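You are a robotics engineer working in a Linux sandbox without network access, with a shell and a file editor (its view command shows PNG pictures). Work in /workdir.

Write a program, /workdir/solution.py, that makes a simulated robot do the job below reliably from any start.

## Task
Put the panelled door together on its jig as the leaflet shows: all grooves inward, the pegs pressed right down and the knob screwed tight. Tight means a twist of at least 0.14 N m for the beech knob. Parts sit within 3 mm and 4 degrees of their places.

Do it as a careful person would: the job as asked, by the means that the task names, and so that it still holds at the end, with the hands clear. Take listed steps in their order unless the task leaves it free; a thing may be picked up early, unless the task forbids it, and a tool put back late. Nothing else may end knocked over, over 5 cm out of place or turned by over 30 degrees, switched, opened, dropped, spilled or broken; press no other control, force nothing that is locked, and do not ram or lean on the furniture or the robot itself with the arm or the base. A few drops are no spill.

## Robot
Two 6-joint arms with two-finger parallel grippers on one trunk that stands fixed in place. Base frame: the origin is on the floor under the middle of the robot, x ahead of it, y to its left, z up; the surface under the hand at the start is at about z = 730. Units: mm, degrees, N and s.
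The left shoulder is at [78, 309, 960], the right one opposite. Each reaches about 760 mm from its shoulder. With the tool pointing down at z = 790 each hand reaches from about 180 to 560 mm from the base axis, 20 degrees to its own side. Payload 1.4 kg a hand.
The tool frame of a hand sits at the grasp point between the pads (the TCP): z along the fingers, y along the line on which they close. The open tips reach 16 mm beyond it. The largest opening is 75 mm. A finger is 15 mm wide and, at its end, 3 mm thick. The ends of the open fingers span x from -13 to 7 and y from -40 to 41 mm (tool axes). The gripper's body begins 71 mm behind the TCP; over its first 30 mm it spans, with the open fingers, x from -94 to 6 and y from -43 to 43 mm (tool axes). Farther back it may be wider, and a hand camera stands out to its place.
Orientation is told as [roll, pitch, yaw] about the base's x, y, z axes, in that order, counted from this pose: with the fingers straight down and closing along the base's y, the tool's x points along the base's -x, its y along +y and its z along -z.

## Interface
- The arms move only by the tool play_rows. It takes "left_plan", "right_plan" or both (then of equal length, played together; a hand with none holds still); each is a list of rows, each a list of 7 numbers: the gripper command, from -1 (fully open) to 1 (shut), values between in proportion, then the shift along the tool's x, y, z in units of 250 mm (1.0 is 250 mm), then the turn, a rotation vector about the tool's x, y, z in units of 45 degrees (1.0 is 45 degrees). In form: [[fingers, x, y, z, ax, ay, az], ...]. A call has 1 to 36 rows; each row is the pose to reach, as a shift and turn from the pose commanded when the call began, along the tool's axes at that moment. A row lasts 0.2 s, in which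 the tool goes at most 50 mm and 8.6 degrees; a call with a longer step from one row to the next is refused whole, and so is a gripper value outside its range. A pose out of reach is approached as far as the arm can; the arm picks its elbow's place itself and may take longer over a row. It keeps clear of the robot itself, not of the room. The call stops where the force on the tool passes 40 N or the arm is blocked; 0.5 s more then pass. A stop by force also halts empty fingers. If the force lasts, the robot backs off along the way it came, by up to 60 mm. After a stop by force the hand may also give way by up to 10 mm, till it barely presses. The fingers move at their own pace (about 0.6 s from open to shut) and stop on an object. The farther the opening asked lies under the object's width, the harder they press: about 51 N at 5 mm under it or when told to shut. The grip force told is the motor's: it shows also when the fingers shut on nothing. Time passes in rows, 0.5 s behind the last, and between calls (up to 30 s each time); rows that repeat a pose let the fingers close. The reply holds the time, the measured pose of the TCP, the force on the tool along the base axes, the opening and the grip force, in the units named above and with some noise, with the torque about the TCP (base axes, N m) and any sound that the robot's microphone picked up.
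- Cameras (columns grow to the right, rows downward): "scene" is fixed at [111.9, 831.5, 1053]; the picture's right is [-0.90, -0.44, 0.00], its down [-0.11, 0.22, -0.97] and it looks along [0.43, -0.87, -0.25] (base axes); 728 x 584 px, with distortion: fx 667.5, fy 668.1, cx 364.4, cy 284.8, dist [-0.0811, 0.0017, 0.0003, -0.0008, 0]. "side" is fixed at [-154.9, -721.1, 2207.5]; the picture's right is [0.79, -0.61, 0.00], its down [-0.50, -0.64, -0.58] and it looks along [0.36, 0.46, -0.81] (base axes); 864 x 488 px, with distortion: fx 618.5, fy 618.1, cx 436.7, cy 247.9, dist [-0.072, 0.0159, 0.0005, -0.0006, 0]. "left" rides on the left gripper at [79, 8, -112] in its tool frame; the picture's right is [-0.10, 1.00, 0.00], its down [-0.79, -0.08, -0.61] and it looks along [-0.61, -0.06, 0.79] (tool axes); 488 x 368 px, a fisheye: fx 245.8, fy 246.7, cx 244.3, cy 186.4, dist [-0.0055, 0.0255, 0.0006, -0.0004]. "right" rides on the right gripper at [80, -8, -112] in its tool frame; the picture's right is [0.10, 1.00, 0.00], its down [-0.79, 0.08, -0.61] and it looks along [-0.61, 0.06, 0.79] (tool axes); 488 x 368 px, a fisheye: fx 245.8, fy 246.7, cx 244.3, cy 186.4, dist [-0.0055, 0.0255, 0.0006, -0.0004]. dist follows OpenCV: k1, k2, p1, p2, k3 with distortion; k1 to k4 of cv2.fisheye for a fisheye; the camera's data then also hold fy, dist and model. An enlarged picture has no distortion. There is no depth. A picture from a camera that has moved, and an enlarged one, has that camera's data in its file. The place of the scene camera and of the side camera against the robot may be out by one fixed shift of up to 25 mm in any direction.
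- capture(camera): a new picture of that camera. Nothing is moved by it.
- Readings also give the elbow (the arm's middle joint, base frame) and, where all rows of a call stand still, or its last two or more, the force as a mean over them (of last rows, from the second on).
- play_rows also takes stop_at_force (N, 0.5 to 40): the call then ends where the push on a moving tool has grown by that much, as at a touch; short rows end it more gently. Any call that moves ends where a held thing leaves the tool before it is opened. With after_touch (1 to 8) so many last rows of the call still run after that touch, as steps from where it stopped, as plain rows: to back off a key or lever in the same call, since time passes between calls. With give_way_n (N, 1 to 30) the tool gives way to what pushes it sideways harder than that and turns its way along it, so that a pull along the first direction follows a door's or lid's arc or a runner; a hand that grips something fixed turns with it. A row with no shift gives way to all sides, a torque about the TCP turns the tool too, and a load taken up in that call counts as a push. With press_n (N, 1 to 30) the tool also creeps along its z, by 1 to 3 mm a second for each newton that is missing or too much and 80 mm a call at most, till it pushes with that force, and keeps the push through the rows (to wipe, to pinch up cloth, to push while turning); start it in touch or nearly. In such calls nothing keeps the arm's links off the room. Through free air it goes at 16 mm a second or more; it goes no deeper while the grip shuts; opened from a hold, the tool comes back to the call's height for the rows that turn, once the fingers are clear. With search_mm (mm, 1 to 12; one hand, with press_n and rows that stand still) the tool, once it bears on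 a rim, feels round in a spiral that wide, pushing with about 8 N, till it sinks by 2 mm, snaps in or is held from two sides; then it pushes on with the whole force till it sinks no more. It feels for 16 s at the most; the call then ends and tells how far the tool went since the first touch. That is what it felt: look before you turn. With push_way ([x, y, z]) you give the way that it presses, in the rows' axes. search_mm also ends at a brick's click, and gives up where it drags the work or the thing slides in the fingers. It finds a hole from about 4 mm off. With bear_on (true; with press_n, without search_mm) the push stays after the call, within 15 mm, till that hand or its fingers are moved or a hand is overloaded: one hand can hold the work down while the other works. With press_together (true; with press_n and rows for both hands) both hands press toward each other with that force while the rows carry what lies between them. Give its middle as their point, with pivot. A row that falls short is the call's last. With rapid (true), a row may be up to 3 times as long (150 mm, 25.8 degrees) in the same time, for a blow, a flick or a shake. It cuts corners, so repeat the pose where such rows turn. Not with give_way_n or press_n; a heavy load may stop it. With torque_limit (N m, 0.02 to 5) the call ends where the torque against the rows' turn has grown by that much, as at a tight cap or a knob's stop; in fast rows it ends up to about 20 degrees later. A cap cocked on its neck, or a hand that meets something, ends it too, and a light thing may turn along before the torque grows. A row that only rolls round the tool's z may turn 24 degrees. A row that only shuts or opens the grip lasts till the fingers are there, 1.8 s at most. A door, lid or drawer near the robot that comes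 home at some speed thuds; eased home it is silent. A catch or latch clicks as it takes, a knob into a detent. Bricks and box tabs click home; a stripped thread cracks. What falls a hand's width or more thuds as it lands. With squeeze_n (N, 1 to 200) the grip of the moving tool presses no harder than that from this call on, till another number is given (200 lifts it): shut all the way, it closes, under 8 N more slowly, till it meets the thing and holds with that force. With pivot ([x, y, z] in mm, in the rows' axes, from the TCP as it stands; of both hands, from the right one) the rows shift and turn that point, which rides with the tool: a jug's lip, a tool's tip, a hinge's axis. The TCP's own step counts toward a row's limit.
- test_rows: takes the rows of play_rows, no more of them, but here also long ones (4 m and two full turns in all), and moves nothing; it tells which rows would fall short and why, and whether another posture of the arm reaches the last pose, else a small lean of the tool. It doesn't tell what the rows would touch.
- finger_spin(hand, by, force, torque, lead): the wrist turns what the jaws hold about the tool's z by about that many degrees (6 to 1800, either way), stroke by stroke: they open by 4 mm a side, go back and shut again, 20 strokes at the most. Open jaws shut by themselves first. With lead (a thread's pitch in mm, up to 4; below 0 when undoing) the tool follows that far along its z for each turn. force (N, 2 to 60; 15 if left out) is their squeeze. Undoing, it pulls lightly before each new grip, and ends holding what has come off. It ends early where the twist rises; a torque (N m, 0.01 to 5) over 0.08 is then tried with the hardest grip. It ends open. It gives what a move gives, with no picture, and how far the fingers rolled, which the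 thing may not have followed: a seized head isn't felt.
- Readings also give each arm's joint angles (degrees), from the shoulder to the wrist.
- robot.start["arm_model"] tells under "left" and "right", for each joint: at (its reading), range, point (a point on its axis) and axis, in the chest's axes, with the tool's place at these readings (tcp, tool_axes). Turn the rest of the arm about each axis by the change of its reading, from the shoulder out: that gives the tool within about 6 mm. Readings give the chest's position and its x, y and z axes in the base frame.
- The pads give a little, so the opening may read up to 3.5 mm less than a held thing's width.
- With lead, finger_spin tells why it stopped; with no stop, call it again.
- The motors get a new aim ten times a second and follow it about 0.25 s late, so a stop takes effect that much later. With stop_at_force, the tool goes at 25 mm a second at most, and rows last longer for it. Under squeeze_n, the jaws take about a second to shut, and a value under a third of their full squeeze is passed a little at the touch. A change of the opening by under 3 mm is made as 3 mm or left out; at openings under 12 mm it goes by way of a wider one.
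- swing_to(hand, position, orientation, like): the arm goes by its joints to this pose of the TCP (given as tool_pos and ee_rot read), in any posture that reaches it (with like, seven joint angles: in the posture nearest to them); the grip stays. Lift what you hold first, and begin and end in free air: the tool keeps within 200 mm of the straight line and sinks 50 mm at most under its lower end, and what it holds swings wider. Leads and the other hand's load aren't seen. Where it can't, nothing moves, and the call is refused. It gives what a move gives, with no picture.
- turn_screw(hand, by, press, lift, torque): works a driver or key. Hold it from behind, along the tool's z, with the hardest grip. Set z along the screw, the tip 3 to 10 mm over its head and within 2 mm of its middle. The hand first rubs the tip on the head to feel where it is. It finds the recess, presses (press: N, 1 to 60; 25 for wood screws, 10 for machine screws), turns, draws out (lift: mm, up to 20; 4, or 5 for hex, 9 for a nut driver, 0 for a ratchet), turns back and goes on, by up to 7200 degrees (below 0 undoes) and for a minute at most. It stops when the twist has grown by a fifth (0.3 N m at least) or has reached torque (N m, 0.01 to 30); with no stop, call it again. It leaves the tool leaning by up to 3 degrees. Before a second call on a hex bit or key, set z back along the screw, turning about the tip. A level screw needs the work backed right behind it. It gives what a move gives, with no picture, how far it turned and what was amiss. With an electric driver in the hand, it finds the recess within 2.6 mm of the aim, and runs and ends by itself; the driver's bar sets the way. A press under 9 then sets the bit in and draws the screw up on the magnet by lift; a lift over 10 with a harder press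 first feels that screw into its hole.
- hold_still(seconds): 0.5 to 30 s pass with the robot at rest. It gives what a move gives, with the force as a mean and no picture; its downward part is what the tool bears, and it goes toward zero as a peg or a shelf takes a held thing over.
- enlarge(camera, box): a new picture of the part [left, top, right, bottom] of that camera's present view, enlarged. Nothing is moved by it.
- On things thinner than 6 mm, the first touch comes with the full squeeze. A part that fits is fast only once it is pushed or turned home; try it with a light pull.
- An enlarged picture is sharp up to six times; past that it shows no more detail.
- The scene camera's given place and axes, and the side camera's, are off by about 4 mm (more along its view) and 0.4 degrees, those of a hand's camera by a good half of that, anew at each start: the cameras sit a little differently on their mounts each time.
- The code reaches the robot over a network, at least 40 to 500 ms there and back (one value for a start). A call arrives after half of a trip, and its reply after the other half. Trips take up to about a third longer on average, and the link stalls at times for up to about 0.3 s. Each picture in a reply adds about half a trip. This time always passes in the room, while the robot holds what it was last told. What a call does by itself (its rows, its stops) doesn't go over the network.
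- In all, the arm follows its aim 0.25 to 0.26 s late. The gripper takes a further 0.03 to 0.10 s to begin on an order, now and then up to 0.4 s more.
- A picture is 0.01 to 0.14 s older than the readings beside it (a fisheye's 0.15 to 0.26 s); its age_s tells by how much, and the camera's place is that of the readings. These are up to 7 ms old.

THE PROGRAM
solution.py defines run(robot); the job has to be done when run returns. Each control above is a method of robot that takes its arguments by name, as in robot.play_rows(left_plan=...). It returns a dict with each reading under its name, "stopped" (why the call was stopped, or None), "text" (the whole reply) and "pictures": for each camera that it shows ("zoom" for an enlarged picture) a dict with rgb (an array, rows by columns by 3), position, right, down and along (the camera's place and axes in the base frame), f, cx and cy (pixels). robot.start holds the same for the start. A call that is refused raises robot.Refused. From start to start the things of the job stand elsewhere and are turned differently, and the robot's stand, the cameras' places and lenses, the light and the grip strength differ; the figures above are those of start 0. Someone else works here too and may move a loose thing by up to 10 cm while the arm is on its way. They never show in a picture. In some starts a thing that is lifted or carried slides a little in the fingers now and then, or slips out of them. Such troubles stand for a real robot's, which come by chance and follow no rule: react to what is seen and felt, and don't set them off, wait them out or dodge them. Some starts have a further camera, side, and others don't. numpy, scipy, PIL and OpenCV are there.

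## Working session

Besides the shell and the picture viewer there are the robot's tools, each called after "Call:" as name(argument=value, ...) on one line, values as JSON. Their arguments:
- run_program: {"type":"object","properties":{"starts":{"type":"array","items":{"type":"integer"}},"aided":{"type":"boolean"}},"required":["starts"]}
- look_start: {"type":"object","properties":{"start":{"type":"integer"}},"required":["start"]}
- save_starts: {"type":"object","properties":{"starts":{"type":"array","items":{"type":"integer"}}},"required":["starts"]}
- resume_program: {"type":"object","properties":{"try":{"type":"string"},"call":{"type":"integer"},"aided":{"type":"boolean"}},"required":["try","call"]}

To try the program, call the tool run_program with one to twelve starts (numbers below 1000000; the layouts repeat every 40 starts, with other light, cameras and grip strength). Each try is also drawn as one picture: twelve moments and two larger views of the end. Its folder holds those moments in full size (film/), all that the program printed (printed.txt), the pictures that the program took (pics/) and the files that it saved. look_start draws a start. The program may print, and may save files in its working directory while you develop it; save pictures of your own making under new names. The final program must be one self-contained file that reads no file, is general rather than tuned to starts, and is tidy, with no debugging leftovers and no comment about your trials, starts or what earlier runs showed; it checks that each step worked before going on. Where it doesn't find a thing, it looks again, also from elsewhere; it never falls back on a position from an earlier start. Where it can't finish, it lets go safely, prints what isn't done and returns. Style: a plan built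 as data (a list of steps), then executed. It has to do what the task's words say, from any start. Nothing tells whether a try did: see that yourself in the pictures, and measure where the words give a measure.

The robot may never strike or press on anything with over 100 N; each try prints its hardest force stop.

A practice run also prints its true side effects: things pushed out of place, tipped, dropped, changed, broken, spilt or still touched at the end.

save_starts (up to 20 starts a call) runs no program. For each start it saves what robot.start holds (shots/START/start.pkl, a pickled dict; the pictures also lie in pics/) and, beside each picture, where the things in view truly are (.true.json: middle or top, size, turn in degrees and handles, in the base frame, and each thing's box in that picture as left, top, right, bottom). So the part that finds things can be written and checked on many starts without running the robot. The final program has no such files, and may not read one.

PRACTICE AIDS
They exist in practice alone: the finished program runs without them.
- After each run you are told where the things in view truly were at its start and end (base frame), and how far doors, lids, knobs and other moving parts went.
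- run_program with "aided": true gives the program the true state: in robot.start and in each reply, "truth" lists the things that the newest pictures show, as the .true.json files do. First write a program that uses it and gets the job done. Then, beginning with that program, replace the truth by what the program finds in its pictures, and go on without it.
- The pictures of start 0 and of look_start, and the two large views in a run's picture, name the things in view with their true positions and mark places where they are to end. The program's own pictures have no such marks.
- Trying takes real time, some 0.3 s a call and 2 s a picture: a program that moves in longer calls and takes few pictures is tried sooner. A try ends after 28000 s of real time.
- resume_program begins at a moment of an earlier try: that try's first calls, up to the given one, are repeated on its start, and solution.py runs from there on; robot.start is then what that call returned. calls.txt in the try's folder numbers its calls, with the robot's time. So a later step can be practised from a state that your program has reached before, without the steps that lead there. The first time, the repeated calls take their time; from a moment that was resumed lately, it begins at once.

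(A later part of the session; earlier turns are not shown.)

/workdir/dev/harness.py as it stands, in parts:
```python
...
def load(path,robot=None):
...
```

```bash
cd /workdir; cat dev/src/4*.py
```

```text
# ------------------------------------------------------------------ what is known of the world

LYING = (1, 1, 0, 0, 0, 1)    # how a thing that lies flat can move
JOINT_TYPICAL = np.array([10, 30, 85, 65, 90, 0], float)
# Spread of each joint's error in degrees: offset, gain, sag, slow drift and play.
JOINT_ERRORS = np.array([[2.2] * 6, [0.5] * 6, [0, 0.6, 0.6, 0.6, 0.3, 0], [0.12] * 6, [0.04, 0.04, 0.04, 0.08, 0.08, 0.1]])


class Frame:
    """A pose that the filter estimates."""

    def __init__(self, T):
        self.T, self.index = T, None

    def pose(self):
        return self.T

    def shift(self, d):
        self.T = self.T @ pose(d[:3], d[3:])


class Thing(Frame):
    """A part or a fixture. While a hand holds it, T is its pose in that hand's tool frame."""

    def __init__(self, kind, T):
        super().__init__(T)
        self.kind, self.shape = kind, SHAPES[kind]
        self.hand = self.goal = None
        self.fixed = self.lost = False

    def pose(self):
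        return self.T if self.hand is None else self.hand.pose() @ self.T

    def jacobian(self, size):
        A = np.zeros((6, size)) if self.hand is None else self.hand.jacobian(size)
        A[:, self.index] += adjoint(self.pose())
        return A


class ArmModel:
    """Where an arm's tool and camera truly are, given its joint readings."""

    def __init__(self, world, side, tool, camera):
        self.world, self.side = world, side
        self.shoulder = pose((60, 300 * side, 960))
        self.given_mount = inv(tool) @ camera
        self.root = world.add(Frame(self.shoulder), [1.2] * 3 + [0.15] * 3)
        self.mount = world.add(Frame(self.given_mount), [2.0] * 3 + [0.25] * 3)
        self.errors, self.index = np.zeros_like(JOINT_ERRORS), None
        world.add(self, JOINT_ERRORS.ravel())
        self.q, self.gap, self.tool = inverse(side, tool), 75.0, None

    def shift(self, d):
        self.errors = self.errors + d.reshape(-1, 6)
        self.tool = None

    def basis(self, q):
        T, points, axes = chain(self.side, q)
        lever = np.cross(apply(T, (-44, 0, -110)) - points, (0, 0, -1))
        sag = (lever * axes).sum(1) / 300 - (0, 1.2, 0.8, 0, 0, 0)
        return np.array([np.ones(6), (q - JOINT_TYPICAL) / 100, sag, np.ones(6), np.ones(6)])

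    def stand(self):
        return self.world.base.T @ self.root.T @ inv(self.shoulder)

    def joint_errors(self, q):
        return (self.errors * self.basis(q)).sum(0)

    def pose_at(self, q):
        return self.stand() @ forward(self.side, q + self.joint_errors(q))

    def pose(self):
        if self.tool is None:
            self.tool = self.pose_at(self.q)
        return self.tool

    def camera(self):
        return self.pose() @ self.mount.T

    def joints_for(self, T):
        """The joint readings at which the tool is truly at T, or None."""
        q = inverse(self.side, inv(self.stand()) @ T)
        return None if q is None else q - self.joint_errors(q - self.errors[0])

    def jacobian(self, size):
        A, stand, basis = np.zeros((6, size)), self.stand(), self.basis(self.q)
        _, points, axes = chain(self.side, self.q + (self.errors * basis).sum(0))
        axes = axes @ stand[:3, :3].T * RAD
        twists = np.c_[np.cross(apply(stand, points), axes), axes].T
        A[:, self.index] = np.tile(twists, len(basis)) * basis.ravel()
        A[:, self.world.base.index] = adjoint(self.world.base.T)
        A[:, self.root.index] = adjoint(self.world.base.T @ self.root.T)
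        return A

    def camera_jacobian(self, size):
        A = self.jacobian(size)
        A[:, self.mount.index] += adjoint(self.camera())
        return A

    def set_reading(self, tool):
        q = inverse(self.side, tool)
        if q is not None:
            travel = np.abs(q - self.q).sum()
            for row, length in ((3, 80.0), (4, 1.0)):
                keep = math.exp(-travel / length)
                self.errors[row] *= keep
                self.world.blur(self.index[6 * row:6 * row + 6], JOINT_ERRORS[row] * math.sqrt(1 - keep ** 2), keep)
            self.q, self.tool = q, None


class World:
    """A Kalman filter over the robot's stand, the arms' errors and the poses of all things."""

    def __init__(self):
        self.blocks, self.things, self.P = [], [], np.zeros((0, 0))
        self.random = np.random.default_rng(0)
        self.base = self.add(Frame(np.eye(4)), [15, 15, 3, 0.05, 0.05, 1.5])
        self.board, self.jig = self.add_thing("board", np.eye(4), 0), self.add_thing("jig", np.eye(4), 0)
        self.board.fixed = self.jig.fixed = True
        self.base.shape = SHAPES["pedestal"]

    def add(self, item, sigma):
        size, sigma = len(self.P), np.asarray(sigma, float)
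        item.index = np.arange(size, size + len(sigma))
        self.P = np.pad(self.P, (0, len(sigma)))
        self.P[item.index, item.index] = sigma ** 2
        self.blocks.append(item)
        return item

    def add_thing(self, kind, T, sigma):
        self.things.append(self.add(Thing(kind, T), np.multiply(sigma, LYING)))
        return self.things[-1]

    def blur(self, index, sigma, keep=1.0):
        self.P[index] *= keep
        self.P[:, index] *= keep
        self.P[index, index] += np.asarray(sigma, float) ** 2

    def put(self, thing, T, sigma, hand=None):
        """Start a thing's estimate afresh at T."""
        thing.hand, thing.lost = hand, False
        thing.T = T if hand is None else inv(hand.pose()) @ T
        self.blur(thing.index, sigma, 0.0)

    def attach(self, thing, hand, turn):
        """From now on the thing rides with this hand; its frame is turned by turn, which leaves its looks the same."""
        size, T = len(self.P), thing.pose() @ turn
        F = np.eye(size)
        F[thing.index] = np.linalg.solve(adjoint(T), thing.jacobian(size) - hand.jacobian(size))
        thing.hand, thing.T, self.P = hand, inv(hand.pose()) @ T, F @ self.P @ F.T

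    def disturb(self, thing, mm):
        """A lying thing may have been pushed by about this much."""
        self.blur(thing.index, np.multiply((mm, mm, 0, 0, 0, min(mm * 100 / thing.shape.length, 2 * mm)), LYING))

    def shift(self, d):
        for item in self.blocks:
            item.shift(d[item.index])

    def known(self):
        return [thing for thing in self.things if not thing.lost]

    def align(self, edges, A, P):
        """Search widely for the twist A x that lays these edges on the picture; give x and what is left of P."""
        lever = np.array([1, 1, 1, 200, 200, 200])[:, None]
        variance, axes = np.linalg.eigh((lever * A) @ P @ (lever * A).T)
        change = P @ (lever * A).T @ axes / np.sqrt(variance.clip(1e-6))    # of x, for one sigma along each axis
        lines = [e.linearise() for e in edges]
        J = np.concatenate([line[1] for line in lines]) @ A @ change
        width = np.percentile(np.linalg.norm(J, axis=1), 80)
        if width < 0.7:
            return np.zeros(len(P)), P
        reach = round(min(3.5 * width + 2, 45))
        rise = np.concatenate([e.view.edge_profiles(line[0], e.normals, reach)[1] for e, line in zip(edges, lines)])
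        rise = (rise / max(np.percentile(rise.max(1), 60), 5)).clip(0, 1) ** 2
        keep = self.random.permutation(len(J))[:350]
        J, rise, best = J[keep], rise[keep], np.zeros((1, 6))
        for jitter in (1.1, 0.5, 0.25, 0.12, 0.06, 0.03):
            blur = max(0.4 * jitter * width, 0.6)
            wide = cv2.dilate(rise, np.ones((1, 2 * int(2 * blur) + 1), np.uint8))
            wide = np.pad(cv2.GaussianBlur(wide, (0, 1), 2 * blur), ((0, 0), (1, 1)))
            trials = np.r_[best, best[np.arange(1500) % len(best)] + jitter * self.random.normal(size=(1500, 6))]
            column = (2 * (trials @ J.T + reach) + 1.5).clip(0, wide.shape[1] - 1).astype(int)
            score = wide[np.arange(len(J)), column].sum(1) * 40 / (len(J) + 20) - 0.25 * (trials ** 2).sum(1)
            best = trials[np.argsort(-score)[:40]]
        return change @ best[0], P - change @ change.T

    def normal_equations(self, arm, edges, scale):
        """Information and gradient of the robust edge fit."""
        size = len(self.P)
        eye, H, b = arm.camera_jacobian(size), np.zeros((size, size)), np.zeros(size)
        for e in edges:
            px, J, per_mm = e.linearise()
            miss = (px * e.normals).sum(1) - e.found
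            noise = np.hypot(0.3, 0.25 * per_mm) * np.where(e.sharp, 1, 2.5)
            weight = (e.strength / e.view.contrast).clip(0, 1) ** 2 / (1 + (miss / (scale * noise)) ** 2) ** 2
            weight /= noise ** 2 * (2 + len(miss) / 25)
            A = e.body.jacobian(size) - eye
            H += A.T @ (J.T @ (J * weight[:, None])) @ A
            b += A.T @ (J.T @ (weight * miss))
        return H, b

    def fit(self, arm, views, offset=(0, 0)):
        """Take in one look of an arm's camera. The search starts offset by so many mm. Gives each thing's agreement."""
        size, things, wide = len(self.P), self.known(), views[0]
        for view in views:
            view.free[:] = 1
            view.hide_gripper(arm.mount.T, arm.gap)

        def gather(view):
            fingers = finger_edges(view, things, arm) if arm.gap > 74 else []
            return expected_edges(view, things + [self.base], things), fingers

        def advance(step):
            self.shift(step)
            total[:] += step
            for view in views:
                view.camera = arm.camera()

        total, P = np.zeros(size), self.P
        A = arm.camera_jacobian(size)[:2]
        advance(P @ A.T @ np.linalg.solve(A @ P @ A.T, offset))
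        edges, fingers = gather(wide)
        groups = [([e for e in edges if e.body.hand is None], self.board)] + [([e], e.body) for e in fingers + edges]
        for group, body in groups:
            if sum(len(e.points) for e in group) >= 8:
                step, P = self.align(group, body.jacobian(size) - arm.camera_jacobian(size), P)
                advance(step)
        H = np.zeros((size, size))
        for used, reach, scales in ((views[:1], 4, (6, 4, 3)), (views, 3, (4, 3, 2.5)), (views, 2, (2.5, 2.5))):
            edges = [e for view in used for e in sum(gather(view), [])]
            for e in edges:
                e.search(round(max(reach, 0.6 * reach * e.view.f[0] / wide.f[0])))
            for view in used:
                view.contrast = max(6, 0.5 * np.percentile(np.concatenate([[0]] + [e.strength for e in edges if e.view is view]), 70))
            for scale in scales:
                H, b = self.normal_equations(arm, edges, scale)
                advance(self.P @ np.linalg.solve(np.eye(size) + H @ self.P, H @ total - b) - total)
        P = self.P @ np.linalg.inv(np.eye(size) + H @ self.P)
        self.P = (P + P.T) / 2
        self.edges = edges
        return {thing: Agreement([e for e in edges if e.body is thing]) for thing in things}

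    def first_fit(self, arm, views):
        """Fit an arm's first look, searching from several offsets. Tells whether the jig was recognised."""
        before, results = self.save(), []
        for offset in itertools.product((0, -30, 30), (0, -40, 40)):
            fits = self.fit(arm, views, offset)
            results.append((sum(fit.hits - 0.5 * fit.count for fit in fits.values()), offset))
            self.restore(before)
        fits = self.fit(arm, views, max(results)[1])
        found = fits[self.jig].count > 30 and fits[self.jig].share > 0.8 and fits[self.board].hits > 35
        if not found:
            self.restore(before)
        return found

    def take_in(self, arm, views):
        """Fit a look; things that don't fit where they were get a wider search, or are given up as lost."""
        before = self.save()
        fits = self.fit(arm, views)
        doubtful = [t for t, fit in fits.items() if fit.poor and not t.fixed and t.hand is None]
        if doubtful:
            found = {t: self.settle(t, views, t.T, 4) for t in doubtful}
            self.restore(before)
            for thing, (fit, T) in found.items():
                if fit.good and fit.hits > fits[thing].hits:
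                    self.put(thing, T, np.multiply(1.5, LYING))
                elif fits[thing].share < 0.3 and fits[thing].count > 40:
                    thing.lost = True
            fits = self.fit(arm, views)
        return fits

    def save(self):
        return self.P.copy(), [dict(vars(item)) for item in self.blocks]

    def restore(self, saved):
        self.P = saved[0].copy()
        for item, fields in zip(self.blocks, saved[1]):
            vars(item).update(fields)

    def settle(self, thing, views, T, sigma):
        """Try a lying thing near pose T in views whose cameras are known; gives the agreement and the pose."""
        trial = Thing(thing.kind, T)
        things = [t for t in self.known() if t is not thing] + [trial]
        for spread in (sigma, 1.0):
            edges = [e for view in views for e in expected_edges(view, things + [self.base], [trial])]
            if edges:
                prior = np.diag(np.multiply((spread, spread, 0, 0, 0, spread * 100 / max(trial.shape.length, 100)), LYING) ** 2)
                trial.shift(self.align(edges, adjoint(trial.T), prior)[0])
        for e in edges:
            e.search(3)
        return Agreement(edges), trial.T

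    def find_board(self, views):
        """A first guess at the board: a dark rectangle on the light table."""
        grid = level_grid((160, 800), (-650, 650), 750, 5)
        _, T = best_match(plan_map(views, grid, [self.base]), grid, 480, range(-20, 21, 2), board_zones)
        self.base.T = inv(moved(T, z=750))

    def find_lost(self, views):
        """Search these views for the things that are lost, the largest first."""
        grid = level_grid((-200, 200), (-430, 430), 15, 2)
        image = plan_map(views, grid, [self.base], footprint(self.board.shape, flat(0, 0), grid, -6))
        for thing in 2 * sorted(self.things, key=lambda t: (t.lost, -t.shape.length * t.shape.width)):
            if thing.lost and thing.kind != "peg":
                yaws = [0] if thing.shape.round else range(0, 180, 5)
                untried, results = np.ones(image.shape, bool), []
                for _ in range(3):
                    score, T = best_match(image * untried, grid, thing.shape.length / 2 + 20, yaws, part_zones(thing.shape))
                    if score > 0.38:
                        untried &= ~footprint(thing.shape, T, grid)
                        results += [self.settle(thing, views, T @ flat(0, 0, turn), 4) for turn in range(0, thing.shape.period, 180)]
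                results = [(fit, T) for fit, T in results if fit.good and fit.sides > 2 + (thing.shape.length < 300)]
                if results:
                    self.put(thing, max(results, key=lambda r: r[0].share)[1], np.multiply(1.5, LYING))
            if not thing.lost and thing is not self.board and thing.hand is None:
                image[footprint(thing.shape, thing.T, grid, 3)] = -0.3


class Agreement:
    """How well a thing's expected edges were found: in all, and on the worst of the sides in sight."""

    def __init__(self, edges):
        hits, side = [np.zeros(0, bool)], [np.zeros(0, int)]
        for e in edges:
            px, J, per_mm = e.linearise()
            near = np.abs((px * e.normals).sum(1) - e.found) < np.where(e.sharp, 0.5, 2.0) + 0.7 * per_mm
            x, y = (J[:, :3] @ e.body.pose()[:3, :2]).T
            hits.append(near & (e.strength > 0.35 * e.view.contrast))
            side.append(np.where(np.abs(x) > np.abs(y), x > 0, 2 + (y > 0)))
        hits, side = np.concatenate(hits), np.concatenate(side)
        shares = [hits[side == k].mean() for k in range(4) if (side == k).sum() >= 5]
        self.count, self.hits, self.sides = len(hits), hits.sum(), len(shares)
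        self.share = self.hits / max(self.count, 1)
        self.worst = min(shares, default=self.share)
        self.good = self.count >= 15 and self.share > 0.7 and self.worst > 0.35
        self.poor = self.count >= 25 and (self.share < 0.6 or self.worst < 0.2)
```

```bash
cd /workdir; cat dev/src/5*.py
```

```text
# ------------------------------------------------------------------ moving an arm

# The joints stick by about this many degrees. A fading shake of that size lets them settle on their aim.
STICTION = np.array([0.3, 0.72, -0.6, 0.6, 0.66, 0.52])
SETTLING_BIAS = np.array([-0.05, 0.02, 0.15, -0.05, -0.06, -0.08])
STIFFNESS = np.array([80, 80, 80, 11, 11, 11]) * 1000 * RAD    # N mm per degree
PARKED = (270, 420, 1000)


class Trouble(Exception):
    """A step did not go as planned."""


def hand_points(gap):
    """Points on the fingers, the gripper's body and the camera, in the tool frame, with a radius each."""
    points = []
    for sign in (-1, 1):
        sections = finger_corners(gap, sign)
        for a, b in zip(sections, sections[1:]):
            for corners in np.linspace(a, b, 2, endpoint=False):
                count = 2 + int((corners[2, 0] - corners[0, 0]) / 14)
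                points += [np.linspace(corners[k], corners[k + 2], count) for k in (0, 1)]
    fingers = np.concatenate(points)
    body = np.array(list(itertools.product((-94, -60, -26, 8), (-45, 0, 45), (-60, -100))))
    balls = np.array([(79, 0, -118, 28), (45, 0, -118, 12), (-44, 0, -130, 32), (-44, 0, -180, 38), (-44, 0, -240, 45)])
    return np.r_[fingers, body, balls[:, :3]], np.r_[np.zeros(len(fingers)), np.full(len(body), 3), balls[:, 3]]


def distances(shape, T, points):
    """Signed distance of each point to a shape at pose T."""
    p = apply(inv(T), points)[:, None]
    beyond = np.maximum(shape.boxes[:, :, 0] - p, p - shape.boxes[:, :, 1])
    return (np.linalg.norm(np.maximum(beyond, 0), axis=2) + np.minimum(beyond.max(2), 0)).min(1)


def blend(A, B, count):
    """Poses on the straight way from A (left out) to B."""
    turn = turn_of(inv(A) @ B)
    out = []
    for s in np.arange(1, count + 1) / count:
        T = A @ pose(turn=turn * s)
        T[:3, 3] = A[:3, 3] + s * (B[:3, 3] - A[:3, 3])
        out.append(T)
    return out


def rows_between(A, B, mm, degrees):
    return max(1, math.ceil(max(np.linalg.norm(A[:3, 3] - B[:3, 3]) / mm, np.linalg.norm(turn_of(inv(A) @ B)) / degrees)))


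class Arm(ArmModel):
    """One arm: its moves, its looks and what it may bump into."""

    def __init__(self, robot, world, name):
        start = robot.start
        tool = from_reading(start[name + "_tool_pos"], start[name + "_ee_rot"])
        super().__init__(world, 1 if name == "left" else -1, tool, View(start["pictures"][name]).given)
        self.robot, self.name = robot, name
        self.command, self.grip, self.load, self.reply, self.views = None, -1.0, None, start, []
        self.idle, self.play_of_tip = False, 1.0

    # -- what is possible

    def reach(self, T, margin=2.0):
        """Joint readings for T if the arm can comfortably get there, else None."""
        q = self.joints_for(T)
        if q is not None and q[2] > 31 and (q > JOINT_LIMITS[:, 0] + margin).all() and (q < JOINT_LIMITS[:, 1] - margin).all():
            return q
        return None

    def stretch(self, T):
        """A cost for how near the arm comes to its limits at T; inf beyond them."""
        q = self.reach(T)
        if q is None:
            return math.inf
        margin = np.minimum(q - JOINT_LIMITS[:, 0], JOINT_LIMITS[:, 1] - q).min()
        return max(0, 55 - q[2]) / 15 + max(0, 10 - margin) / 4 + (q[4] / 90 - 1) ** 2 + (q[5] / 150) ** 2 + self.idle

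    def room(self, points, radii, things):
        """The least distance of these balls from the pedestal, the leaflet and the things, given as (shape, pose)."""
        x, y, z = points.T
        leaflet = np.maximum(0.89 * (196 + 0.51 * z - x), np.maximum(np.abs(y) - 400, z - 260))
        least = min((leaflet - radii).min(), (distances(SHAPES["pedestal"], self.world.base.T, points) - radii).min() - 4)
        low = z - radii < 60
        for shape, T in things:
            if low.any() and np.linalg.norm(points[low] - T[:3, 3], axis=1).min() < shape.length + shape.width:
                least = min(least, (distances(shape, T, points[low]) - radii[low]).min())
        return least

    def clearance(self, T, gap, things):
        points, radii = hand_points(gap)
        return self.room(apply(T, points), radii, things)

    def obstacles(self, *but):
        return [(t.shape, t.T) for t in self.world.known() if t.hand is None and t is not self.world.board and t not in but]

    def carried_points(self):
        points, radii = hand_points(self.gap)
        if self.load is not None:
            points = np.r_[points, apply(self.load.T, self.load.shape.edges[::2])]
        return points, np.pad(radii, (0, len(points) - len(radii)))

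    # -- the robot's calls

    def note(self, reply):
        self.reply, self.gap = reply, reply[self.name + "_finger_gap"]
        self.set_reading(from_reading(reply[self.name + "_tool_pos"], reply[self.name + "_ee_rot"]))
        return reply

    def play(self, joints, **options):
        """Run through these joint positions, a row each. After a stop, the aim is no longer known."""
        if self.command is None:
            self.resume()
        poses, last = [], self.command
        for q in joints:
            T = forward(self.side, q if self.load is None else q + self.give(q, np.array([0, 0, self.load.shape.weight])))
            poses += blend(last, T, rows_between(last, T, 45, 8))
            last = T
        for k in range(0, len(poses), 36):
            steps = [inv(self.command) @ T for T in poses[k:k + 36]]
            self.command = poses[k + len(steps) - 1]
            if self.send([(D[:3, 3], turn_of(D)) for D in steps], **options)["stopped"]:
                self.command = None
                raise Trouble(f"the {self.name} arm was stopped: {self.reply['stopped']}")

    def send(self, steps, **options):
        rows = [[self.grip, *(np.divide(shift, 250).tolist()), *(np.divide(turn, 45).tolist())] for shift, turn in steps]
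        return self.note(self.robot.play_rows(**{self.name + "_plan": rows}, **options))

    def resume(self):
        """Make the arm's aim known again, by aiming at where it stands."""
        T = forward(self.side, self.q)
        place, angles = to_reading(T)
        self.note(self.robot.swing_to(hand=self.name, position=place, orientation=angles))
        self.command = T

    def set_gap(self, gap, **options):
        self.grip = float(np.clip(1 - gap / 37.5, -1, 1))
        self.send([(np.zeros(3), np.zeros(3))] * 2, **options)

    # -- moves in the board's frame

    def line(self, A, B, mm):
        return [self.nearest(T) for T in blend(A, B, rows_between(A, B, mm, mm / 2.5))]

    def inward(self, T):
        return unit((self.world.base.T @ self.shoulder)[:2, 3] - T[:2, 3])

    def nearest(self, T):
        """Joint readings for T, drawn in a little if the arm would be stretched straight there."""
        for back in range(12):
            q = self.joints_for(moved(T, *(back * self.inward(T))))
            if q is not None and q[2] > 19:
                return q
        raise Trouble(f"the {self.name} arm can't reach that far")

    def give(self, q, force):
        """How far beyond q the joints must aim for the fingertips to push with this force."""
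        T, points, axes = chain(self.side, q)
        return (np.cross(apply(T, (0, 0, 10)) - points, force @ self.stand()[:3, :3]) * axes).sum(1) / STIFFNESS

    def aim(self, T, force=(0, 0, 0)):
        q = self.nearest(T)
        return q + self.give(q, np.asarray(force, float))

    def holding(self, T):
        """The tool's pose that puts the load at T."""
        return T @ inv(self.load.T)

    def shaken(self, q, rows=10, size=2.4):
        return [q - SETTLING_BIAS + STICTION * a * (-1) ** k for k, a in enumerate(np.linspace(size, 0.7, rows))] + [q - SETTLING_BIAS]

    def trembling(self, joints, size=1.2):
        return [q - SETTLING_BIAS + STICTION * size * (-1) ** k for k, q in enumerate(joints)] + [joints[-1] - SETTLING_BIAS]

    def follow(self, joints):
        """Run along these joint positions, each joint's aim leading it by what its friction takes."""
        steps = np.diff([self.q, *joints], axis=0)
        aims = [q - SETTLING_BIAS + 0.7 * np.abs(STICTION) * np.tanh(step / 0.1) for q, step in zip(joints, steps)]
        self.play(aims + [aims[-1], joints[-1] - SETTLING_BIAS])

    def slide(self, T, mm=6.0):
        """Go straight to T, so many mm a row."""
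        self.follow(self.line(self.pose(), T, mm))

    def settle(self, T, tolerance=1.0, tries=3, lead=()):
        """Come to rest at T. Gives the error that is left, in mm."""
        q, trim = self.nearest(T), np.zeros(6)
        for _ in range(tries):
            self.play([*lead, *self.shaken(q + trim)])
            error = np.linalg.norm(self.pose()[:3, 3] - T[:3, 3])
            if error < tolerance:
                break
            trim, lead = (trim + 0.7 * (q - self.q)).clip(-1, 1), ()
        return error

    def raised(self, T, height, points):
        """T lifted till the lowest of these points is that high, and drawn in toward the shoulder if it must be."""
        up = moved(T, z=max(0.0, height - apply(T, points)[:, 2].min()))
        return next((U for back in range(0, 60, 4) for U in [moved(up, *(back * self.inward(T)))] if self.reach(U, 0) is not None), None)

    def route(self, T):
        """Joint positions that lead to T: straight up, across by the joints as low as is clear, straight down."""
        here, (points, radii), things = self.pose(), self.carried_points(), self.obstacles()
        best = None
        for height in (16, 34, 50, 75, 110, 150):
            start, end = self.raised(here, height, points), self.raised(T, height, points)
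            if start is None or end is None:
                continue
            q0, q1 = self.joints_for(start), self.joints_for(end)
            count = max(rows_between(start, end, 22, 6), math.ceil(np.abs(q1 - q0).max() / 7))
            across = [q0 + (q1 - q0) * (0.5 - 0.5 * math.cos(s)) for s in np.linspace(0, math.pi, math.ceil(1.25 * count) + 1)]
            placed = [apply(self.pose_at(q), points) for q in across]
            least = [min(self.room(p, radii, things), p[:, 2].min()) for p in placed]
            spare = min(np.subtract(least, np.minimum(11, np.linspace(least[0], least[-1], len(least)) + 3 * (height > 40))))
            spare = min(spare, min(least) - (11 if height < 40 else 0))
            if best is None or spare > best[0]:
                best = spare, self.line(here, start, 10) + across[1:] + self.line(end, T, 8)
            if spare > -3.5 * (height > 40):
                return best[1]
        if best is None or best[0] < -8:
            raise Trouble(f"the {self.name} arm finds no clear way")
        return best[1]

    def travel(self, T):
        self.follow(self.route(T))

    def park(self):
        T = self.world.base.T @ moved(TOOL_DOWN, PARKED[0], PARKED[1] * self.side, PARKED[2])
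        if np.linalg.norm(self.pose()[:3, 3] - T[:3, 3]) > 50:
            self.travel(T)

    # -- looking

    def shoot(self, details=()):
        """A picture of the hand's camera, and enlarged ones around these points."""
        wide = View(self.robot.capture(camera=self.name)["pictures"][self.name])
        self.set_reading(wide.given @ inv(self.given_mount))
        views = [wide]
        for point in details:
            px = wide.project(apply(inv(self.camera()), [point]))[0]
            corner = (px - 100).clip(0, wide.size - 200).round().astype(int).tolist()
            reply = self.robot.enlarge(camera=self.name, box=corner + [c + 200 for c in corner])
            views.append(View(reply["pictures"]["zoom"]))
        return views

    def look(self, *details):
        self.views = self.shoot(details)
        return self.world.take_in(self, self.views)

    def viewpoint(self, point, distance, yaws):
        """The best tool pose from which the camera sees this point clear of the fingers, with its cost."""
        options = []
        for (rank, yaw), pitch, lean in itertools.product(enumerate(yaws), (10, 0, -12, -25), (0, -15, 15)):
            T = flat(0, 0, yaw) @ pose(turn=(0, pitch, 0)) @ pose(turn=(lean, 0, 0)) @ TOOL_DOWN
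            T[:3, 3] = point - apply(T, self.mount.T[:3, 3] + distance * unit(np.array([-0.25, 0, 1])))
            q = self.reach(T, 6)
            eye = apply(T, self.mount.T[:3, 3])
            if q is not None and q[2] > 40 and self.clearance(T, 75, self.obstacles()) > 15:
                hidden = cast([self.world.base], eye, unit(point + ring(25, 0, 4) - eye))[2].max() >= 0
                options.append((rank + abs(pitch - 5) / 8 + abs(lean) / 6 + abs(q[0] - 15) / 25 + 20 * hidden, T))
        return min(options, key=lambda option: option[0], default=(math.inf, None))
```

```bash
cd /workdir; cat dev/src/6*.py dev/src/7*.py dev/src/8*.py
```

```text
# ------------------------------------------------------------------ choosing a grasp

PAD = np.array([1.0, 0.0, 9.0])    # the middle of the pads' contact with a part, in the tool frame
# Things that are held by a round part: its diameter, and the fingertips' height over the thing's bottom.
ROUND_GRIPS = {"peg": (10, 22), "knob": (30, 13), "knob stile": (6, 21.5)}
TILTS = (0, -8, 8, -16, 16, -24, 24, -32, -40)


def lowest_tip(T, gap):
    return min(apply(T, finger_corners(gap, sign).reshape(-1, 3))[:, 2].min() for sign in (-1, 1))


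def cheapest(options, size=2):
    """The tuple with the lowest cost at its head."""
    return min(options, key=lambda option: option[0], default=(math.inf,) + (None,) * (size - 1))


class Grasp:
    """One way for an arm to hold a thing: fingers across its width, so far along it, the hand tilted along it."""

    def __init__(self, arm, thing, flip, offset, tilt):
        self.arm, self.thing, self.offset, self.tilt, self.round = arm, thing, offset, tilt, thing.kind in ROUND_GRIPS
        self.width, self.level = ROUND_GRIPS.get(thing.kind, (thing.shape.width, 3.5))
        self.gap, self.rise = min(75.0, self.width + 20), thing.shape.height + 12 - self.level
        G = flat(offset, 0, flip) @ pose(turn=(0, tilt, 0)) @ TOOL_DOWN @ pose(-PAD)
        self.hold = moved(G, z=self.level - lowest_tip(G, 0))
        self.awkward = (tilt / 14) ** 2 + (0 if self.round else (offset / (0.2 * thing.shape.length)) ** 2)
        self.slip = np.array((0.5, 0.5, 0.5, 1.5, 1.5, 1.5) if self.round else (1.0, 0.1, 0.6, 0.3, 1.5, 0.2))

    @staticmethod
    def options(arms, thing):
        shape = thing.shape
        flips, offsets = range(0, shape.period, 180), [k * shape.length / 10 for k in (0, -1, 1, -2, 2)]
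        if thing.kind in ROUND_GRIPS:
            flips, offsets = range(0, shape.period, 15), [0 if shape.round else STUD]
        return [Grasp(arm, thing, *choice) for arm in arms for choice in itertools.product(flips, offsets, TILTS)]

    def tool(self, T, lean=0.0):
        """The tool's pose for the thing at T. A leaning hand reaches farther, and tips the thing as it grips."""
        if not lean:
            return T @ self.hold
        G = pose((0, 0, 10), (lean, 0, 0)) @ moved(self.hold, z=-10)
        return T @ G @ pose((0, 0, (2 - lowest_tip(G, self.gap - 6)) / G[2, 2]))

    def strain(self, stations, things, gap, lean=0.0):
        """The cost of having the thing at these poses, and those poses, turned as suits best if the thing allows."""
        shape, best = self.thing.shape, (math.inf, None)
        turned = [[T @ flat(0, 0, turn) for T in stations] for turn in range(0, 360, shape.period)]
        for cost, poses in sorted(((max(self.arm.stretch(self.tool(T, lean)) for T in poses), poses) for poses in turned), key=lambda o: o[0]):
            if cost < best[0]:
                room = min(self.arm.clearance(self.tool(T, lean), gap, things) for T in poses)
                best = cheapest([best, (cost + max(0, 7 - room) / 3 if room > 1 else math.inf, poses)])
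        return best

    def pick_cost(self, things):
        """The cost of taking the thing where it lies, its pose for that, and the least lean that does it."""
        most = 0 if self.round else 9 if "panel" in self.thing.kind else 19
        for step in (0, 1, -1, 2, -2, 3, -3, 4, -4, 5, -5)[:11 if most else 1]:
            cost, poses = self.strain([self.thing.T], things, self.gap, most * step / 5)
            if cost < math.inf:
                return self.awkward + cost + (20 + 2 * abs(step) if step else 0), poses[0], most * step / 5
        return math.inf, None, 0

    def work_cost(self, stations, things):
        cost, poses = self.strain(stations, things, self.width + 5)
        return self.awkward + cost, poses


def free_places(arm, thing, things):
    """Poses on the board where the thing could lie with room around it."""
    outline = thing.shape.edges[::3]
    for x, y in itertools.product(range(-150, 150, 30), range(-330, 331, 55)):
        for yaw in range(0, thing.shape.period, 45):
            points = apply(flat(x, y, yaw), outline)
            if (np.abs(points[:, :2]) < (171, 395)).all() and arm.room(points, np.zeros(len(points)), things) > 14:
                yield flat(x, y, yaw)


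def plan_grasp(arms, thing, stations, places=None):
    """The best grasp of the thing on its way to the stations: cost, grasp, and the place for a regrasp or None."""
    things = arms[0].obstacles(thing)
    grasps = Grasp.options(arms, thing)
    picks = [(g.pick_cost(things)[0], g) for g in grasps]
    works = [(g.work_cost(stations, things)[0], g) for g in grasps]
    best = cheapest([(pick + work, g, None) for (pick, g), (work, _) in zip(picks, works) if pick < 20], 3)
    if best[0] > 9:
        picks, works = ([o for arm in arms for o in sorted((o for o in options if o[1].arm is arm and o[0] < math.inf), key=lambda o: o[0])[:6]]
                        for options in (picks, works))
        for T in free_places(arms[0], thing, things) if places is None else places:
            cost = 7 + (np.linalg.norm(T[:2, 3] - thing.T[:2, 3]) + np.linalg.norm(T[:2, 3] - stations[0][:2, 3])) / 300
            if cost + cheapest(picks)[0] + cheapest(works)[0] < best[0]:
                down, grasp = cheapest([(c + g.strain([T], things, g.gap)[0], g) for c, g in picks if cost + c + cheapest(works)[0] < best[0]])
                up = [c + g.strain([T], things, g.gap)[0] for c, g in works if cost + down + c < best[0]]
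                best = cheapest([best, (cost + down + min(up, default=math.inf), grasp, T)])
    return best


def plan_push(arms, thing, y, goal):
    """The best way to push a thing along x to its goal with shut fingers at y: cost, arm, the tool's pose at first touch."""
    things, (points, _), options = arms[0].obstacles(thing), hand_points(0), []
    way = goal[0, 3] - thing.T[0, 3]
    for arm, yaw, tilt, lean in itertools.product(arms, (-90, 90), TILTS[:7], (0, -10, 10, -20, 20)):
        T = pose(turn=(0, lean, 0)) @ flat(0, 0, yaw) @ pose(turn=(0, tilt, 0)) @ TOOL_DOWN @ pose(-PAD)
        T = moved(T, apply(thing.T, thing.shape.edges)[:, 0].min() - 25, y, 4 - lowest_tip(T, 0))
        cost = (tilt / 14) ** 2 + (lean / 8) ** 2
        if cost < cheapest(options)[0] and arm.reach(moved(T, 25 + way)) is not None:
            for _ in range(4):
                T = moved(T, distances(thing.shape, thing.T, apply(T, points)).min())
            cost += max(arm.stretch(moved(T, x)) for x in (-7, way + 2))
            room = min(arm.clearance(moved(T, x), 0, things) for x in (-7, way))
            options.append((cost + max(0, 7 - room) / 3 if room > 1 else math.inf, arm, T))
    return cheapest(options, 3)

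# ------------------------------------------------------------------ the job

KIT = ["knob stile", "middle rail", "end rail", "end rail", "long muntin", "short muntin",
       "long panel", "long panel", "short panel", "short panel", "knob"]
GRIP_FORCE, LIGHT_GRIP = 40, 6
# Ever stronger efforts to slide a part that sticks: how far the aim leads it, and by how many mm and degrees it is wagged.
WAGS = [(10, 0, 0), (12, 2, 0.5), (14, 3, 1.5), (16, 4, 2), (18, 5, 3), (22, 6, 3)]


class Job:
    def __init__(self, robot):
        self.robot, self.world = robot, World()
        self.arms = [Arm(robot, self.world, name) for name in ("left", "right")]

    def use(self, arm):
        """Give this arm the board for itself."""
        for other in self.arms:
            other.idle = other is not arm
            if other.idle:
                other.park()
        return arm

    def inspect(self, point, distance=200, yaws=(0, 90, -90), details=()):
        """Look at a point with whichever hand sees it best."""
        point = np.asarray(point, float)
        options = [(*arm.viewpoint(point, distance, yaws), arm) for arm in self.arms]
        _, T, arm = min(options, key=lambda option: option[0])
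        if T is None:
            raise Trouble("no hand can see that place")
        self.use(arm).travel(T)
        return arm, arm.look(*details)

    def find_jig(self):
        world = self.world
        views = {name: View(picture) for name, picture in self.robot.start["pictures"].items()}
        for arm in self.arms:
            views[arm.name].hide_gripper(arm.mount.T, arm.gap)
        world.find_board(views.values())
        hinge = world.add_thing("hinge stile", flat(69, 0, 90), 1)
        hinge.goal, hinge.fixed = hinge.T, True
        for arm in self.arms:
            look = [views[arm.name]]
            for y in (100, 0, 200, None):
                if world.first_fit(arm, look):
                    break
                T = None if y is None else arm.viewpoint(np.array([30, y * arm.side, 0]), 370, (0, 45, -45))[1]
                if T is None:
                    raise Trouble("the jig was not found")
                self.use(arm).travel(T)
                look = arm.shoot()
        for kind in KIT:
            world.add_thing(kind, np.eye(4), 0).lost = True
        for x, y in PEG_RACK:
            world.add_thing("peg", flat(x, y, 0, 2), 0.7)

    def search(self, near=(0, 300)):
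        """Look over the board, from that place outward, till every part is found."""
        spots = sorted(((0, y) for y in (305, 100, -100, -305)), key=lambda spot: abs(spot[1] - near[1]))
        views = []
        for (x, y), distance, yaws in [(spot, 325, (90, -90, 0)) for spot in spots] + [(spot, 270, (0, 45, -45)) for spot in spots]:
            if not any(thing.lost for thing in self.world.things):
                return
            arm, _ = self.inspect((x, y, 10), distance, yaws)
            views += arm.views
            self.world.find_lost(views[-2:])
        missing = [thing.kind for thing in self.world.things if thing.lost]
        if missing:
            raise Trouble("not found: " + ", ".join(missing))


    # -- taking and laying down

    def pick(self, grasp):
        """Take a thing with this grasp and lift it clear. Tells whether it is in the hand."""
        arm, thing, world = self.use(grasp.arm), grasp.thing, self.world
        _, planned, lean = grasp.pick_cost(arm.obstacles(thing))
        turn, back = inv(thing.T) @ planned, grasp.rise * planned[:3, :3] @ (0, -math.tan(lean * RAD), 1)
        arm.set_gap(grasp.gap)
        arm.travel(moved(grasp.tool(planned, lean), *back))
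        fit = arm.look()[thing]
        if thing.lost or fit.poor or np.abs(thing.T @ turn - planned)[:2].dot((40, 40, 0, 1)).max() > 8:
            return False
        tool = grasp.tool(thing.T @ turn, lean)
        arm.settle(tool, 1.2, lead=arm.line(arm.pose(), moved(tool, *(0.1 * back)), 6))
        arm.set_gap(0, squeeze_n=GRIP_FORCE)
        if not -4.5 < arm.gap - grasp.width < 2:
            arm.set_gap(grasp.gap)
            arm.slide(moved(tool, *back))
            world.disturb(thing, 5)
            return False
        world.attach(thing, arm, turn)
        off, across = inv(grasp.hold @ thing.T), grasp.hold[:3, 1]    # the pads centre the thing and square it
        off = pose(off[:3, 3] - across * (off[:3, 3] @ across), across * (turn_of(off) @ across))
        thing.T, arm.load = inv(off @ grasp.hold), thing
        world.blur(thing.index, np.multiply((0.4, 0.4, 0.3, 0.6, 0.6, 0.5), 1 + abs(lean) / 3))
        arm.slide(moved(tool, *back))
        return True

    def check_load(self, grasp, *details):
        """Look how the thing sits in the fingers."""
        arm, load, world = grasp.arm, grasp.thing, self.world
        if arm.gap < grasp.width - 5:
            arm.load, load.hand, load.lost = None, None, True
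            raise Trouble(f"the {load.kind} slipped out of the fingers")
        arm.views = arm.shoot(details)
        before, results = world.save(), []
        for spread in (1, 4, 8):
            world.blur(load.index, grasp.slip * spread)
            fit = world.take_in(arm, arm.views)[load]
            if fit.share > 0.8 and fit.worst > 0.5:
                return
            results.append((spread / 50 - fit.share, world.save()))
            world.restore(before)
        world.restore(cheapest(results)[1])

    def bring(self, grasp, T, height=2.0):
        """Carry the load to rest this high over T."""
        arm = grasp.arm
        arm.travel(arm.holding(moved(T, z=height + 8)))
        self.check_load(grasp)
        arm.settle(arm.holding(moved(T, z=height)), tries=1)
        self.check_load(grasp)

    def release(self, grasp, room=20.0):
        """Let go of the load, which lies on something, draw the hand up and look at it."""
        arm, thing = grasp.arm, grasp.thing
        arm.play([arm.q - SETTLING_BIAS] * 2)
        T = thing.pose()
        arm.set_gap(min(75, grasp.width + room), squeeze_n=200)
        arm.load = None
        self.world.put(thing, flat(T[0, 3], T[1, 3], yaw_of(T)), np.multiply(1.5, LYING))
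        arm.slide(moved(arm.pose(), z=grasp.rise), 4)
        return arm.look()[thing]

    def put_down(self, grasp, T):
        arm = grasp.arm
        T = grasp.strain([T], arm.obstacles(), grasp.gap)[1][0]
        self.bring(grasp, T)
        arm.play(arm.shaken(arm.aim(arm.holding(T), (0, 0, -2))))
        self.release(grasp)

    def take(self, thing, stations):
        """Get the thing into a hand that can bring it through the stations. Gives the grasp, and the stations turned to suit."""
        for _ in range(6):
            if thing.lost:
                self.search(thing.T[:2, 3])
            cost, grasp, via = plan_grasp(self.arms, thing, stations)
            if cost == math.inf:
                raise Trouble(f"no hand can take the {thing.kind} to its place")
            if self.pick(grasp):
                self.check_load(grasp)
                if via is None:
                    return grasp, grasp.work_cost(stations, grasp.arm.obstacles())[1]
                self.put_down(grasp, via)
        raise Trouble(f"the {thing.kind} could not be taken")

    # -- sliding parts together

    def stir(self, mm):
        """The parts of the door may have shifted."""
        for thing in self.world.things:
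            if thing.goal is not None and thing.hand is None:
                self.world.disturb(thing, mm)

    def feed(self, grasp, start, end, beyond):
        """Slide the load along the board from start to end, wagging it where it sticks. Tells whether it got there.

        The grip is light, so the load stays flat however the soft wrist gives. The aim may lie so far beyond the end.
        """
        arm, load, hold = grasp.arm, grasp.thing, inv(grasp.thing.T)
        arm.play(arm.shaken(arm.aim(start @ hold, (0, 0, -2.5))))
        if not grasp.round:
            arm.set_gap(0, squeeze_n=LIGHT_GRIP)
        stalls, trim, origin = 0, 0.0, (start @ hold)[0, 3]

        def aim(x, lead, y=0.0, yaw=0.0):
            return arm.aim(moved(start, x + 0.5 * lead, y + trim) @ flat(0, 0, yaw) @ hold, (0.1 * lead, 0, -2))

        while stalls < len(WAGS):
            (lead, sway, turn), was, x = WAGS[stalls], load.pose()[0, 3], arm.pose()[0, 3] - origin
            lead = min(lead + 12 * (x > 15 and not stalls), end[0, 3] + beyond + 2 * stalls - was)
            phases = np.arange(16 if stalls else 6 + lead // 3) * math.pi / 4
            rows = [aim(x, lead * min(1, (k + 1) / (3 + lead / 4)), sway * math.sin(a), -turn * math.cos(a)) for k, a in enumerate(phases)]
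            arm.play(arm.trembling(rows + [aim(x, lead)]))
            self.stir(0.4)
            self.check_load(grasp)
            if load.pose()[0, 3] > end[0, 3] - (1.0 if beyond > 5 else 4.0):
                return True
            stalls = 0 if load.pose()[0, 3] > was + 3 else stalls + 1
            trim = np.clip(trim + 0.6 * (start[1, 3] - load.pose()[1, 3]), -3, 3)
        return False

    def nudge(self, thing, goal):
        """Push a lying thing on along x with shut fingers; the push ends short of the goal rather than beyond it."""
        _, arm, touch = plan_push(self.arms, thing, thing.T[1, 3], goal)
        if arm is None:
            raise Trouble(f"no hand can push the {thing.kind}")
        touch, behind = moved(touch, arm.play_of_tip - thing.T[0, 3]), moved(touch, -6)
        self.use(arm).set_gap(0, squeeze_n=200)
        arm.travel(moved(behind, z=22))
        arm.look()
        arm.settle(behind, tries=1, lead=arm.line(arm.pose(), moved(behind, z=3), 6))
        tip = inv(touch) @ (*touch[:2, 3], 10, 1)
        x, aim = thing.T[0, 3] - 3, goal[0, 3] - 1.5
        for _ in range(6):
            arm.play(arm.trembling(arm.line(arm.pose(), moved(touch, aim), 2.5) + [arm.aim(moved(touch, aim))] * 3, 1.0))
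            x = max(x, (arm.pose() @ tip)[0] - touch[0, 3])
            if x > goal[0, 3] - 0.6:
                break
            aim += min(0.8 * (goal[0, 3] - x), 3)
        self.world.put(thing, moved(thing.T, max(0, x - thing.T[0, 3])), np.multiply(1.5, LYING))
        self.stir(0.3)
        back = moved(arm.pose(), -6)
        arm.follow(arm.line(arm.pose(), back, 2) + arm.line(back, moved(back, -4, 0, 24), 6))
        arm.look()
        arm.play_of_tip = np.clip(arm.play_of_tip + 0.7 * (x - thing.T[0, 3]), -1, 3)

    def choose(self, kind, goal, stations):
        """The part that is meant for this goal: of those not yet used, the easiest to bring there."""
        free = [t for t in self.world.things if t.kind == kind and t.goal is None]
        thing = min(free, key=lambda t: plan_grasp(self.arms, t, stations)[0]) if len(free) > 1 else free[0]
        thing.goal = goal
        return thing

    def slide_in(self, kind, goal, entry, let_go):
        """Slide a part in along x from entry. It is let go at let_go, and pushed on with the fingertips if that is short."""
        goal = flat(*goal)
        stations = [moved(goal, x - goal[0, 3]) for x in (entry, let_go)]
        thing = self.choose(kind, goal, stations)
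        grasp, (start, end) = self.take(thing, stations)
        self.bring(grasp, start)
        held_home = let_go == goal[0, 3]
        if not self.feed(grasp, start, end, 8 if held_home else 1):
            raise Trouble(f"the {kind} sticks")
        self.release(grasp, 20 if held_home else 9)
        thing.fixed = True
        for _ in range(4):
            if thing.T[0, 3] < goal[0, 3] - 1.3:
                self.nudge(thing, goal)


# ------------------------------------------------------------------ the plan

# Each step: what it does, the method, and the method's arguments. Goals are (x, y, yaw) on the board.
PLAN = [
    ("middle rail", Job.slide_in, dict(kind="middle rail", goal=(-11.5, 26, 0), entry=-43, let_go=-11.5)),
    ("right end rail", Job.slide_in, dict(kind="end rail", goal=(-11.5, -140, 0), entry=-43, let_go=-11.5)),
    ("left end rail", Job.slide_in, dict(kind="end rail", goal=(-11.5, 140, 180), entry=-43, let_go=-11.5)),
    ("first short panel", Job.slide_in, dict(kind="short panel", goal=(27, 82, 90), entry=-106, let_go=9)),
    ("first long panel", Job.slide_in, dict(kind="long panel", goal=(27, -56, 90), entry=-106, let_go=9)),
    ("short muntin", Job.slide_in, dict(kind="short muntin", goal=(-11.5, 82, 90), entry=-93, let_go=-30)),
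    ("long muntin", Job.slide_in, dict(kind="long muntin", goal=(-11.5, -56, 90), entry=-93, let_go=-30)),
    ("second short panel", Job.slide_in, dict(kind="short panel", goal=(-50, 82, 90), entry=-106, let_go=-68)),
    ("second long panel", Job.slide_in, dict(kind="long panel", goal=(-50, -56, 90), entry=-106, let_go=-68)),
    ("knob stile", Job.slide_in, dict(kind="knob stile", goal=(-92.5, 0, 90), entry=-124, let_go=-92.5)),
]
```

```bash
cd /workdir; cp -r dev/src dev/bak/c; ls runs/022_start8 runs/022_start8/*/ | head -60; cat runs/022_start8/trace.txt; cat runs/022_start8/printed.txt; python3 -c "
import json,glob
f=sorted(glob.glob('shots/8/pics/*.true.json'))[0]
d=json.load(open(f));print(type(d));print(json.dumps(d,indent=0)[:1500])"
```

```text
runs/022_start8:
calls.txt
film
film.png
log.pkl
look_0546.jpg
look_0550.jpg
look_0553.jpg
look_0555.jpg
look_0557.jpg
pics
printed.txt
solution.py
trace.txt
z_560.jpg

runs/022_start8/film/:
00_1092s.png
01_1092s.png
02_1092s.png
03_1092s.png
04_1092s.png
05_1092s.png
06_1129s.png
07_1129s.png
08_1129s.png
09_1129s.png
10_1129s.png
11_1129s.png

runs/022_start8/pics/:
602_left.json
602_left.png
606_right.json
606_right.png
610_right.json
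610_right.png
613_right.json
613_right.png
615_right.json
615_right.png
616_right.json
616_right.png
617_zoom.json
617_zoom.png
619_right.json
619_right.png
620_zoom.json
620_zoom.png
[542 0s] > pick peg right off0 tilt0
[546 1110s]  look r (-124.8 -203.9 64.2|0.3 -0.1 29.7) corr [1.  0.6 0. ] p:25/0.96/0.9 F(-127.9 -205.1 2.0|0.0 0.0 0.0) [-0.9 -0.8 -0.2] 30.1
[549 1117s] < pick True
[550 1117s]  look r (-126.2 -202.9 62.7|-0.1 0.2 30.3) corr [-0.3  1.2  0.1] p:14/1.00/1.0 L(-128.1 -204.0 24.1|-0.1 -0.1 30.2) [ 1.5  0.8 -0.8] 8.8
[553 1121s]  look r (-88.3 -138.1 69.5|-0.1 0.2 44.5) corr [ 0.6 -0.2 -0.2] p:15/0.73/1.0 L(-89.9 -139.6 30.9|0.1 -0.0 44.5) [-1.2 -1.   0.8] 8.8
[553 1121s]  look r (-88.3 -138.1 69.5|-0.1 0.2 44.5) corr [ 0.6 -0.2 -0.2] p:16/0.75/1.0 L(-90.0 -139.7 30.8|0.3 0.4 44.4) [-1.2 -1.   0.8] 8.8
[553 1121s]  look r (-88.3 -138.1 69.6|-0.1 0.2 44.5) corr [ 0.6 -0.2 -0.1] p:24/1.00/1.0 L(-93.8 -142.3 25.7|-9.6 14.8 44.6) [-1.2 -1.   0.8] 8.8
[555 1125s]  look r (-95.7 -140.2 65.9|9.7 -14.5 45.3) corr [-0.5  0.8 -0.2] p:21/0.33/0.3 L(-89.5 -136.6 21.6|-0.3 0.4 46.8) [ 0.5 -1.  -0.6] 8.8
[555 1125s]  look r (-95.7 -140.2 66.0|9.7 -14.5 45.3) corr [-0.5  0.8 -0.2] p:29/0.72/0.7 L(-91.3 -139.5 18.8|-0.4 -2.1 43.9) [ 0.5 -1.  -0.6] 8.8
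[555 1125s]  look r (-95.7 -140.2 66.0|9.7 -14.5 45.3) corr [-0.5  0.8 -0.2] p:25/0.84/0.8 L(-92.1 -140.6 19.4|-15.8 10.9 43.3) [ 0.5 -1.  -0.6] 8.8
[557 1125s]  look r (-95.7 -140.3 66.0|9.7 -14.5 45.3) corr [ 0.1 -0.2  0. ] p:51/0.80/0.8 L(-92.3 -140.8 19.6|-18.1 12.6 43.0) [ 0.5 -1.  -0.6] 8.8
[557 1125s] hole (-90.6 -138.5 0.0|0.0 0.0 0.0) right 0
[557 1125s] hole (-90.6 -138.5 0.0|0.0 0.0 0.0) right 0
real 43 s
Traceback (most recent call last):
  File "solution.py", line 22, in run
    a.settle(at(23),tries=2);show('over')
                             ~~~~^^^^^^^^
  File "solution.py", line 19, in show
    tr=[x.get('middle') for x in (TAP().truth or []) if 'peg' in x['name'] and x['middle'][1]>-120]
                                                                               ~^^^^^^^^^^
KeyError: 'middle'
<class 'dict'>
{
"time_s": 0.0,
"things": [
{
"name": "knob stile",
"centre": [
582.0,
55.0,
766.0
],
"size": [
320.0,
38.0,
32.0
],
"yaw": -90.0,
"tilt": 0,
"foot_top_z": [
750.0,
782.0
],
"box": [
52,
228,
118,
252
]
},
{
"name": "end rail",
"centre": [
497.0,
277.0,
760.0
],
"size": [
40.0,
180.0,
20.0
],
"yaw": -90.0,
"tilt": 0,
"foot_top_z": [
750.0,
770.0
],
"box": [
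154,
174,
194,
246
]
},
{
"name": "end rail",
"centre": [
497.0,
417.0,
760.0
],
"size": [
40.0,
180.0,
20.0
],
"yaw": -90.0,
"tilt": 0,
"foot_top_z": [
750.0,
770.0
],
"box": [
234,
168,
262,
246
]
},
{
"name": "middle rail",
"centre": [
497.0,
347.0,
760.0
],
"size": [
36.0,
180.0,
20.0
],
"yaw": -90.0,
"tilt": 0,
"foot_top_z": [
750.0,
770.0
],
"box": [
194,
171,
226,
247
]
},
{
"name": "long muntin",
"centre": [
359.0,
345.0,
760.0
],
"size": [
138.0,
30.0,
20.0
],
"yaw": -90.0,
"tilt": 0,
"foot_top_z": [
750.0,
770.0
],
"box": [
151,
130,
241,
161
]
},
{
"name": "short muntin",
"centre": [
297.0,
325.0,
760.0
],
"size": [
86.0,
30.0,
20.0
],
"yaw": -90.0,
"tilt": 0,
"foot_top_z": [
750.0,
770.0
],
"box": [
143,
92,
205,
124
]
},
{
"name": "long panel",
"centre": [
563.0,
-230.0,
759.0
],
"size": [
138.0,
56.0,
18.0
],
"yaw": -90.0,
"tilt": 0,
"foot_top_z": [
750.0,
768.0
],
"box": [
11,
221,
47,
241
]
},
{
"name": "short panel",
"centre": [
387.0,
-177.0,
759.0
],
"size": [
86.0,
56.0,
18.0
],
"yaw": -90.0,
"tilt": 0,
"foot_top_z": [
750.0,
768.0
],
"box": [
-8,
169,
20,
191
]
},
{
"name": "long panel",
"centre": [
4
```

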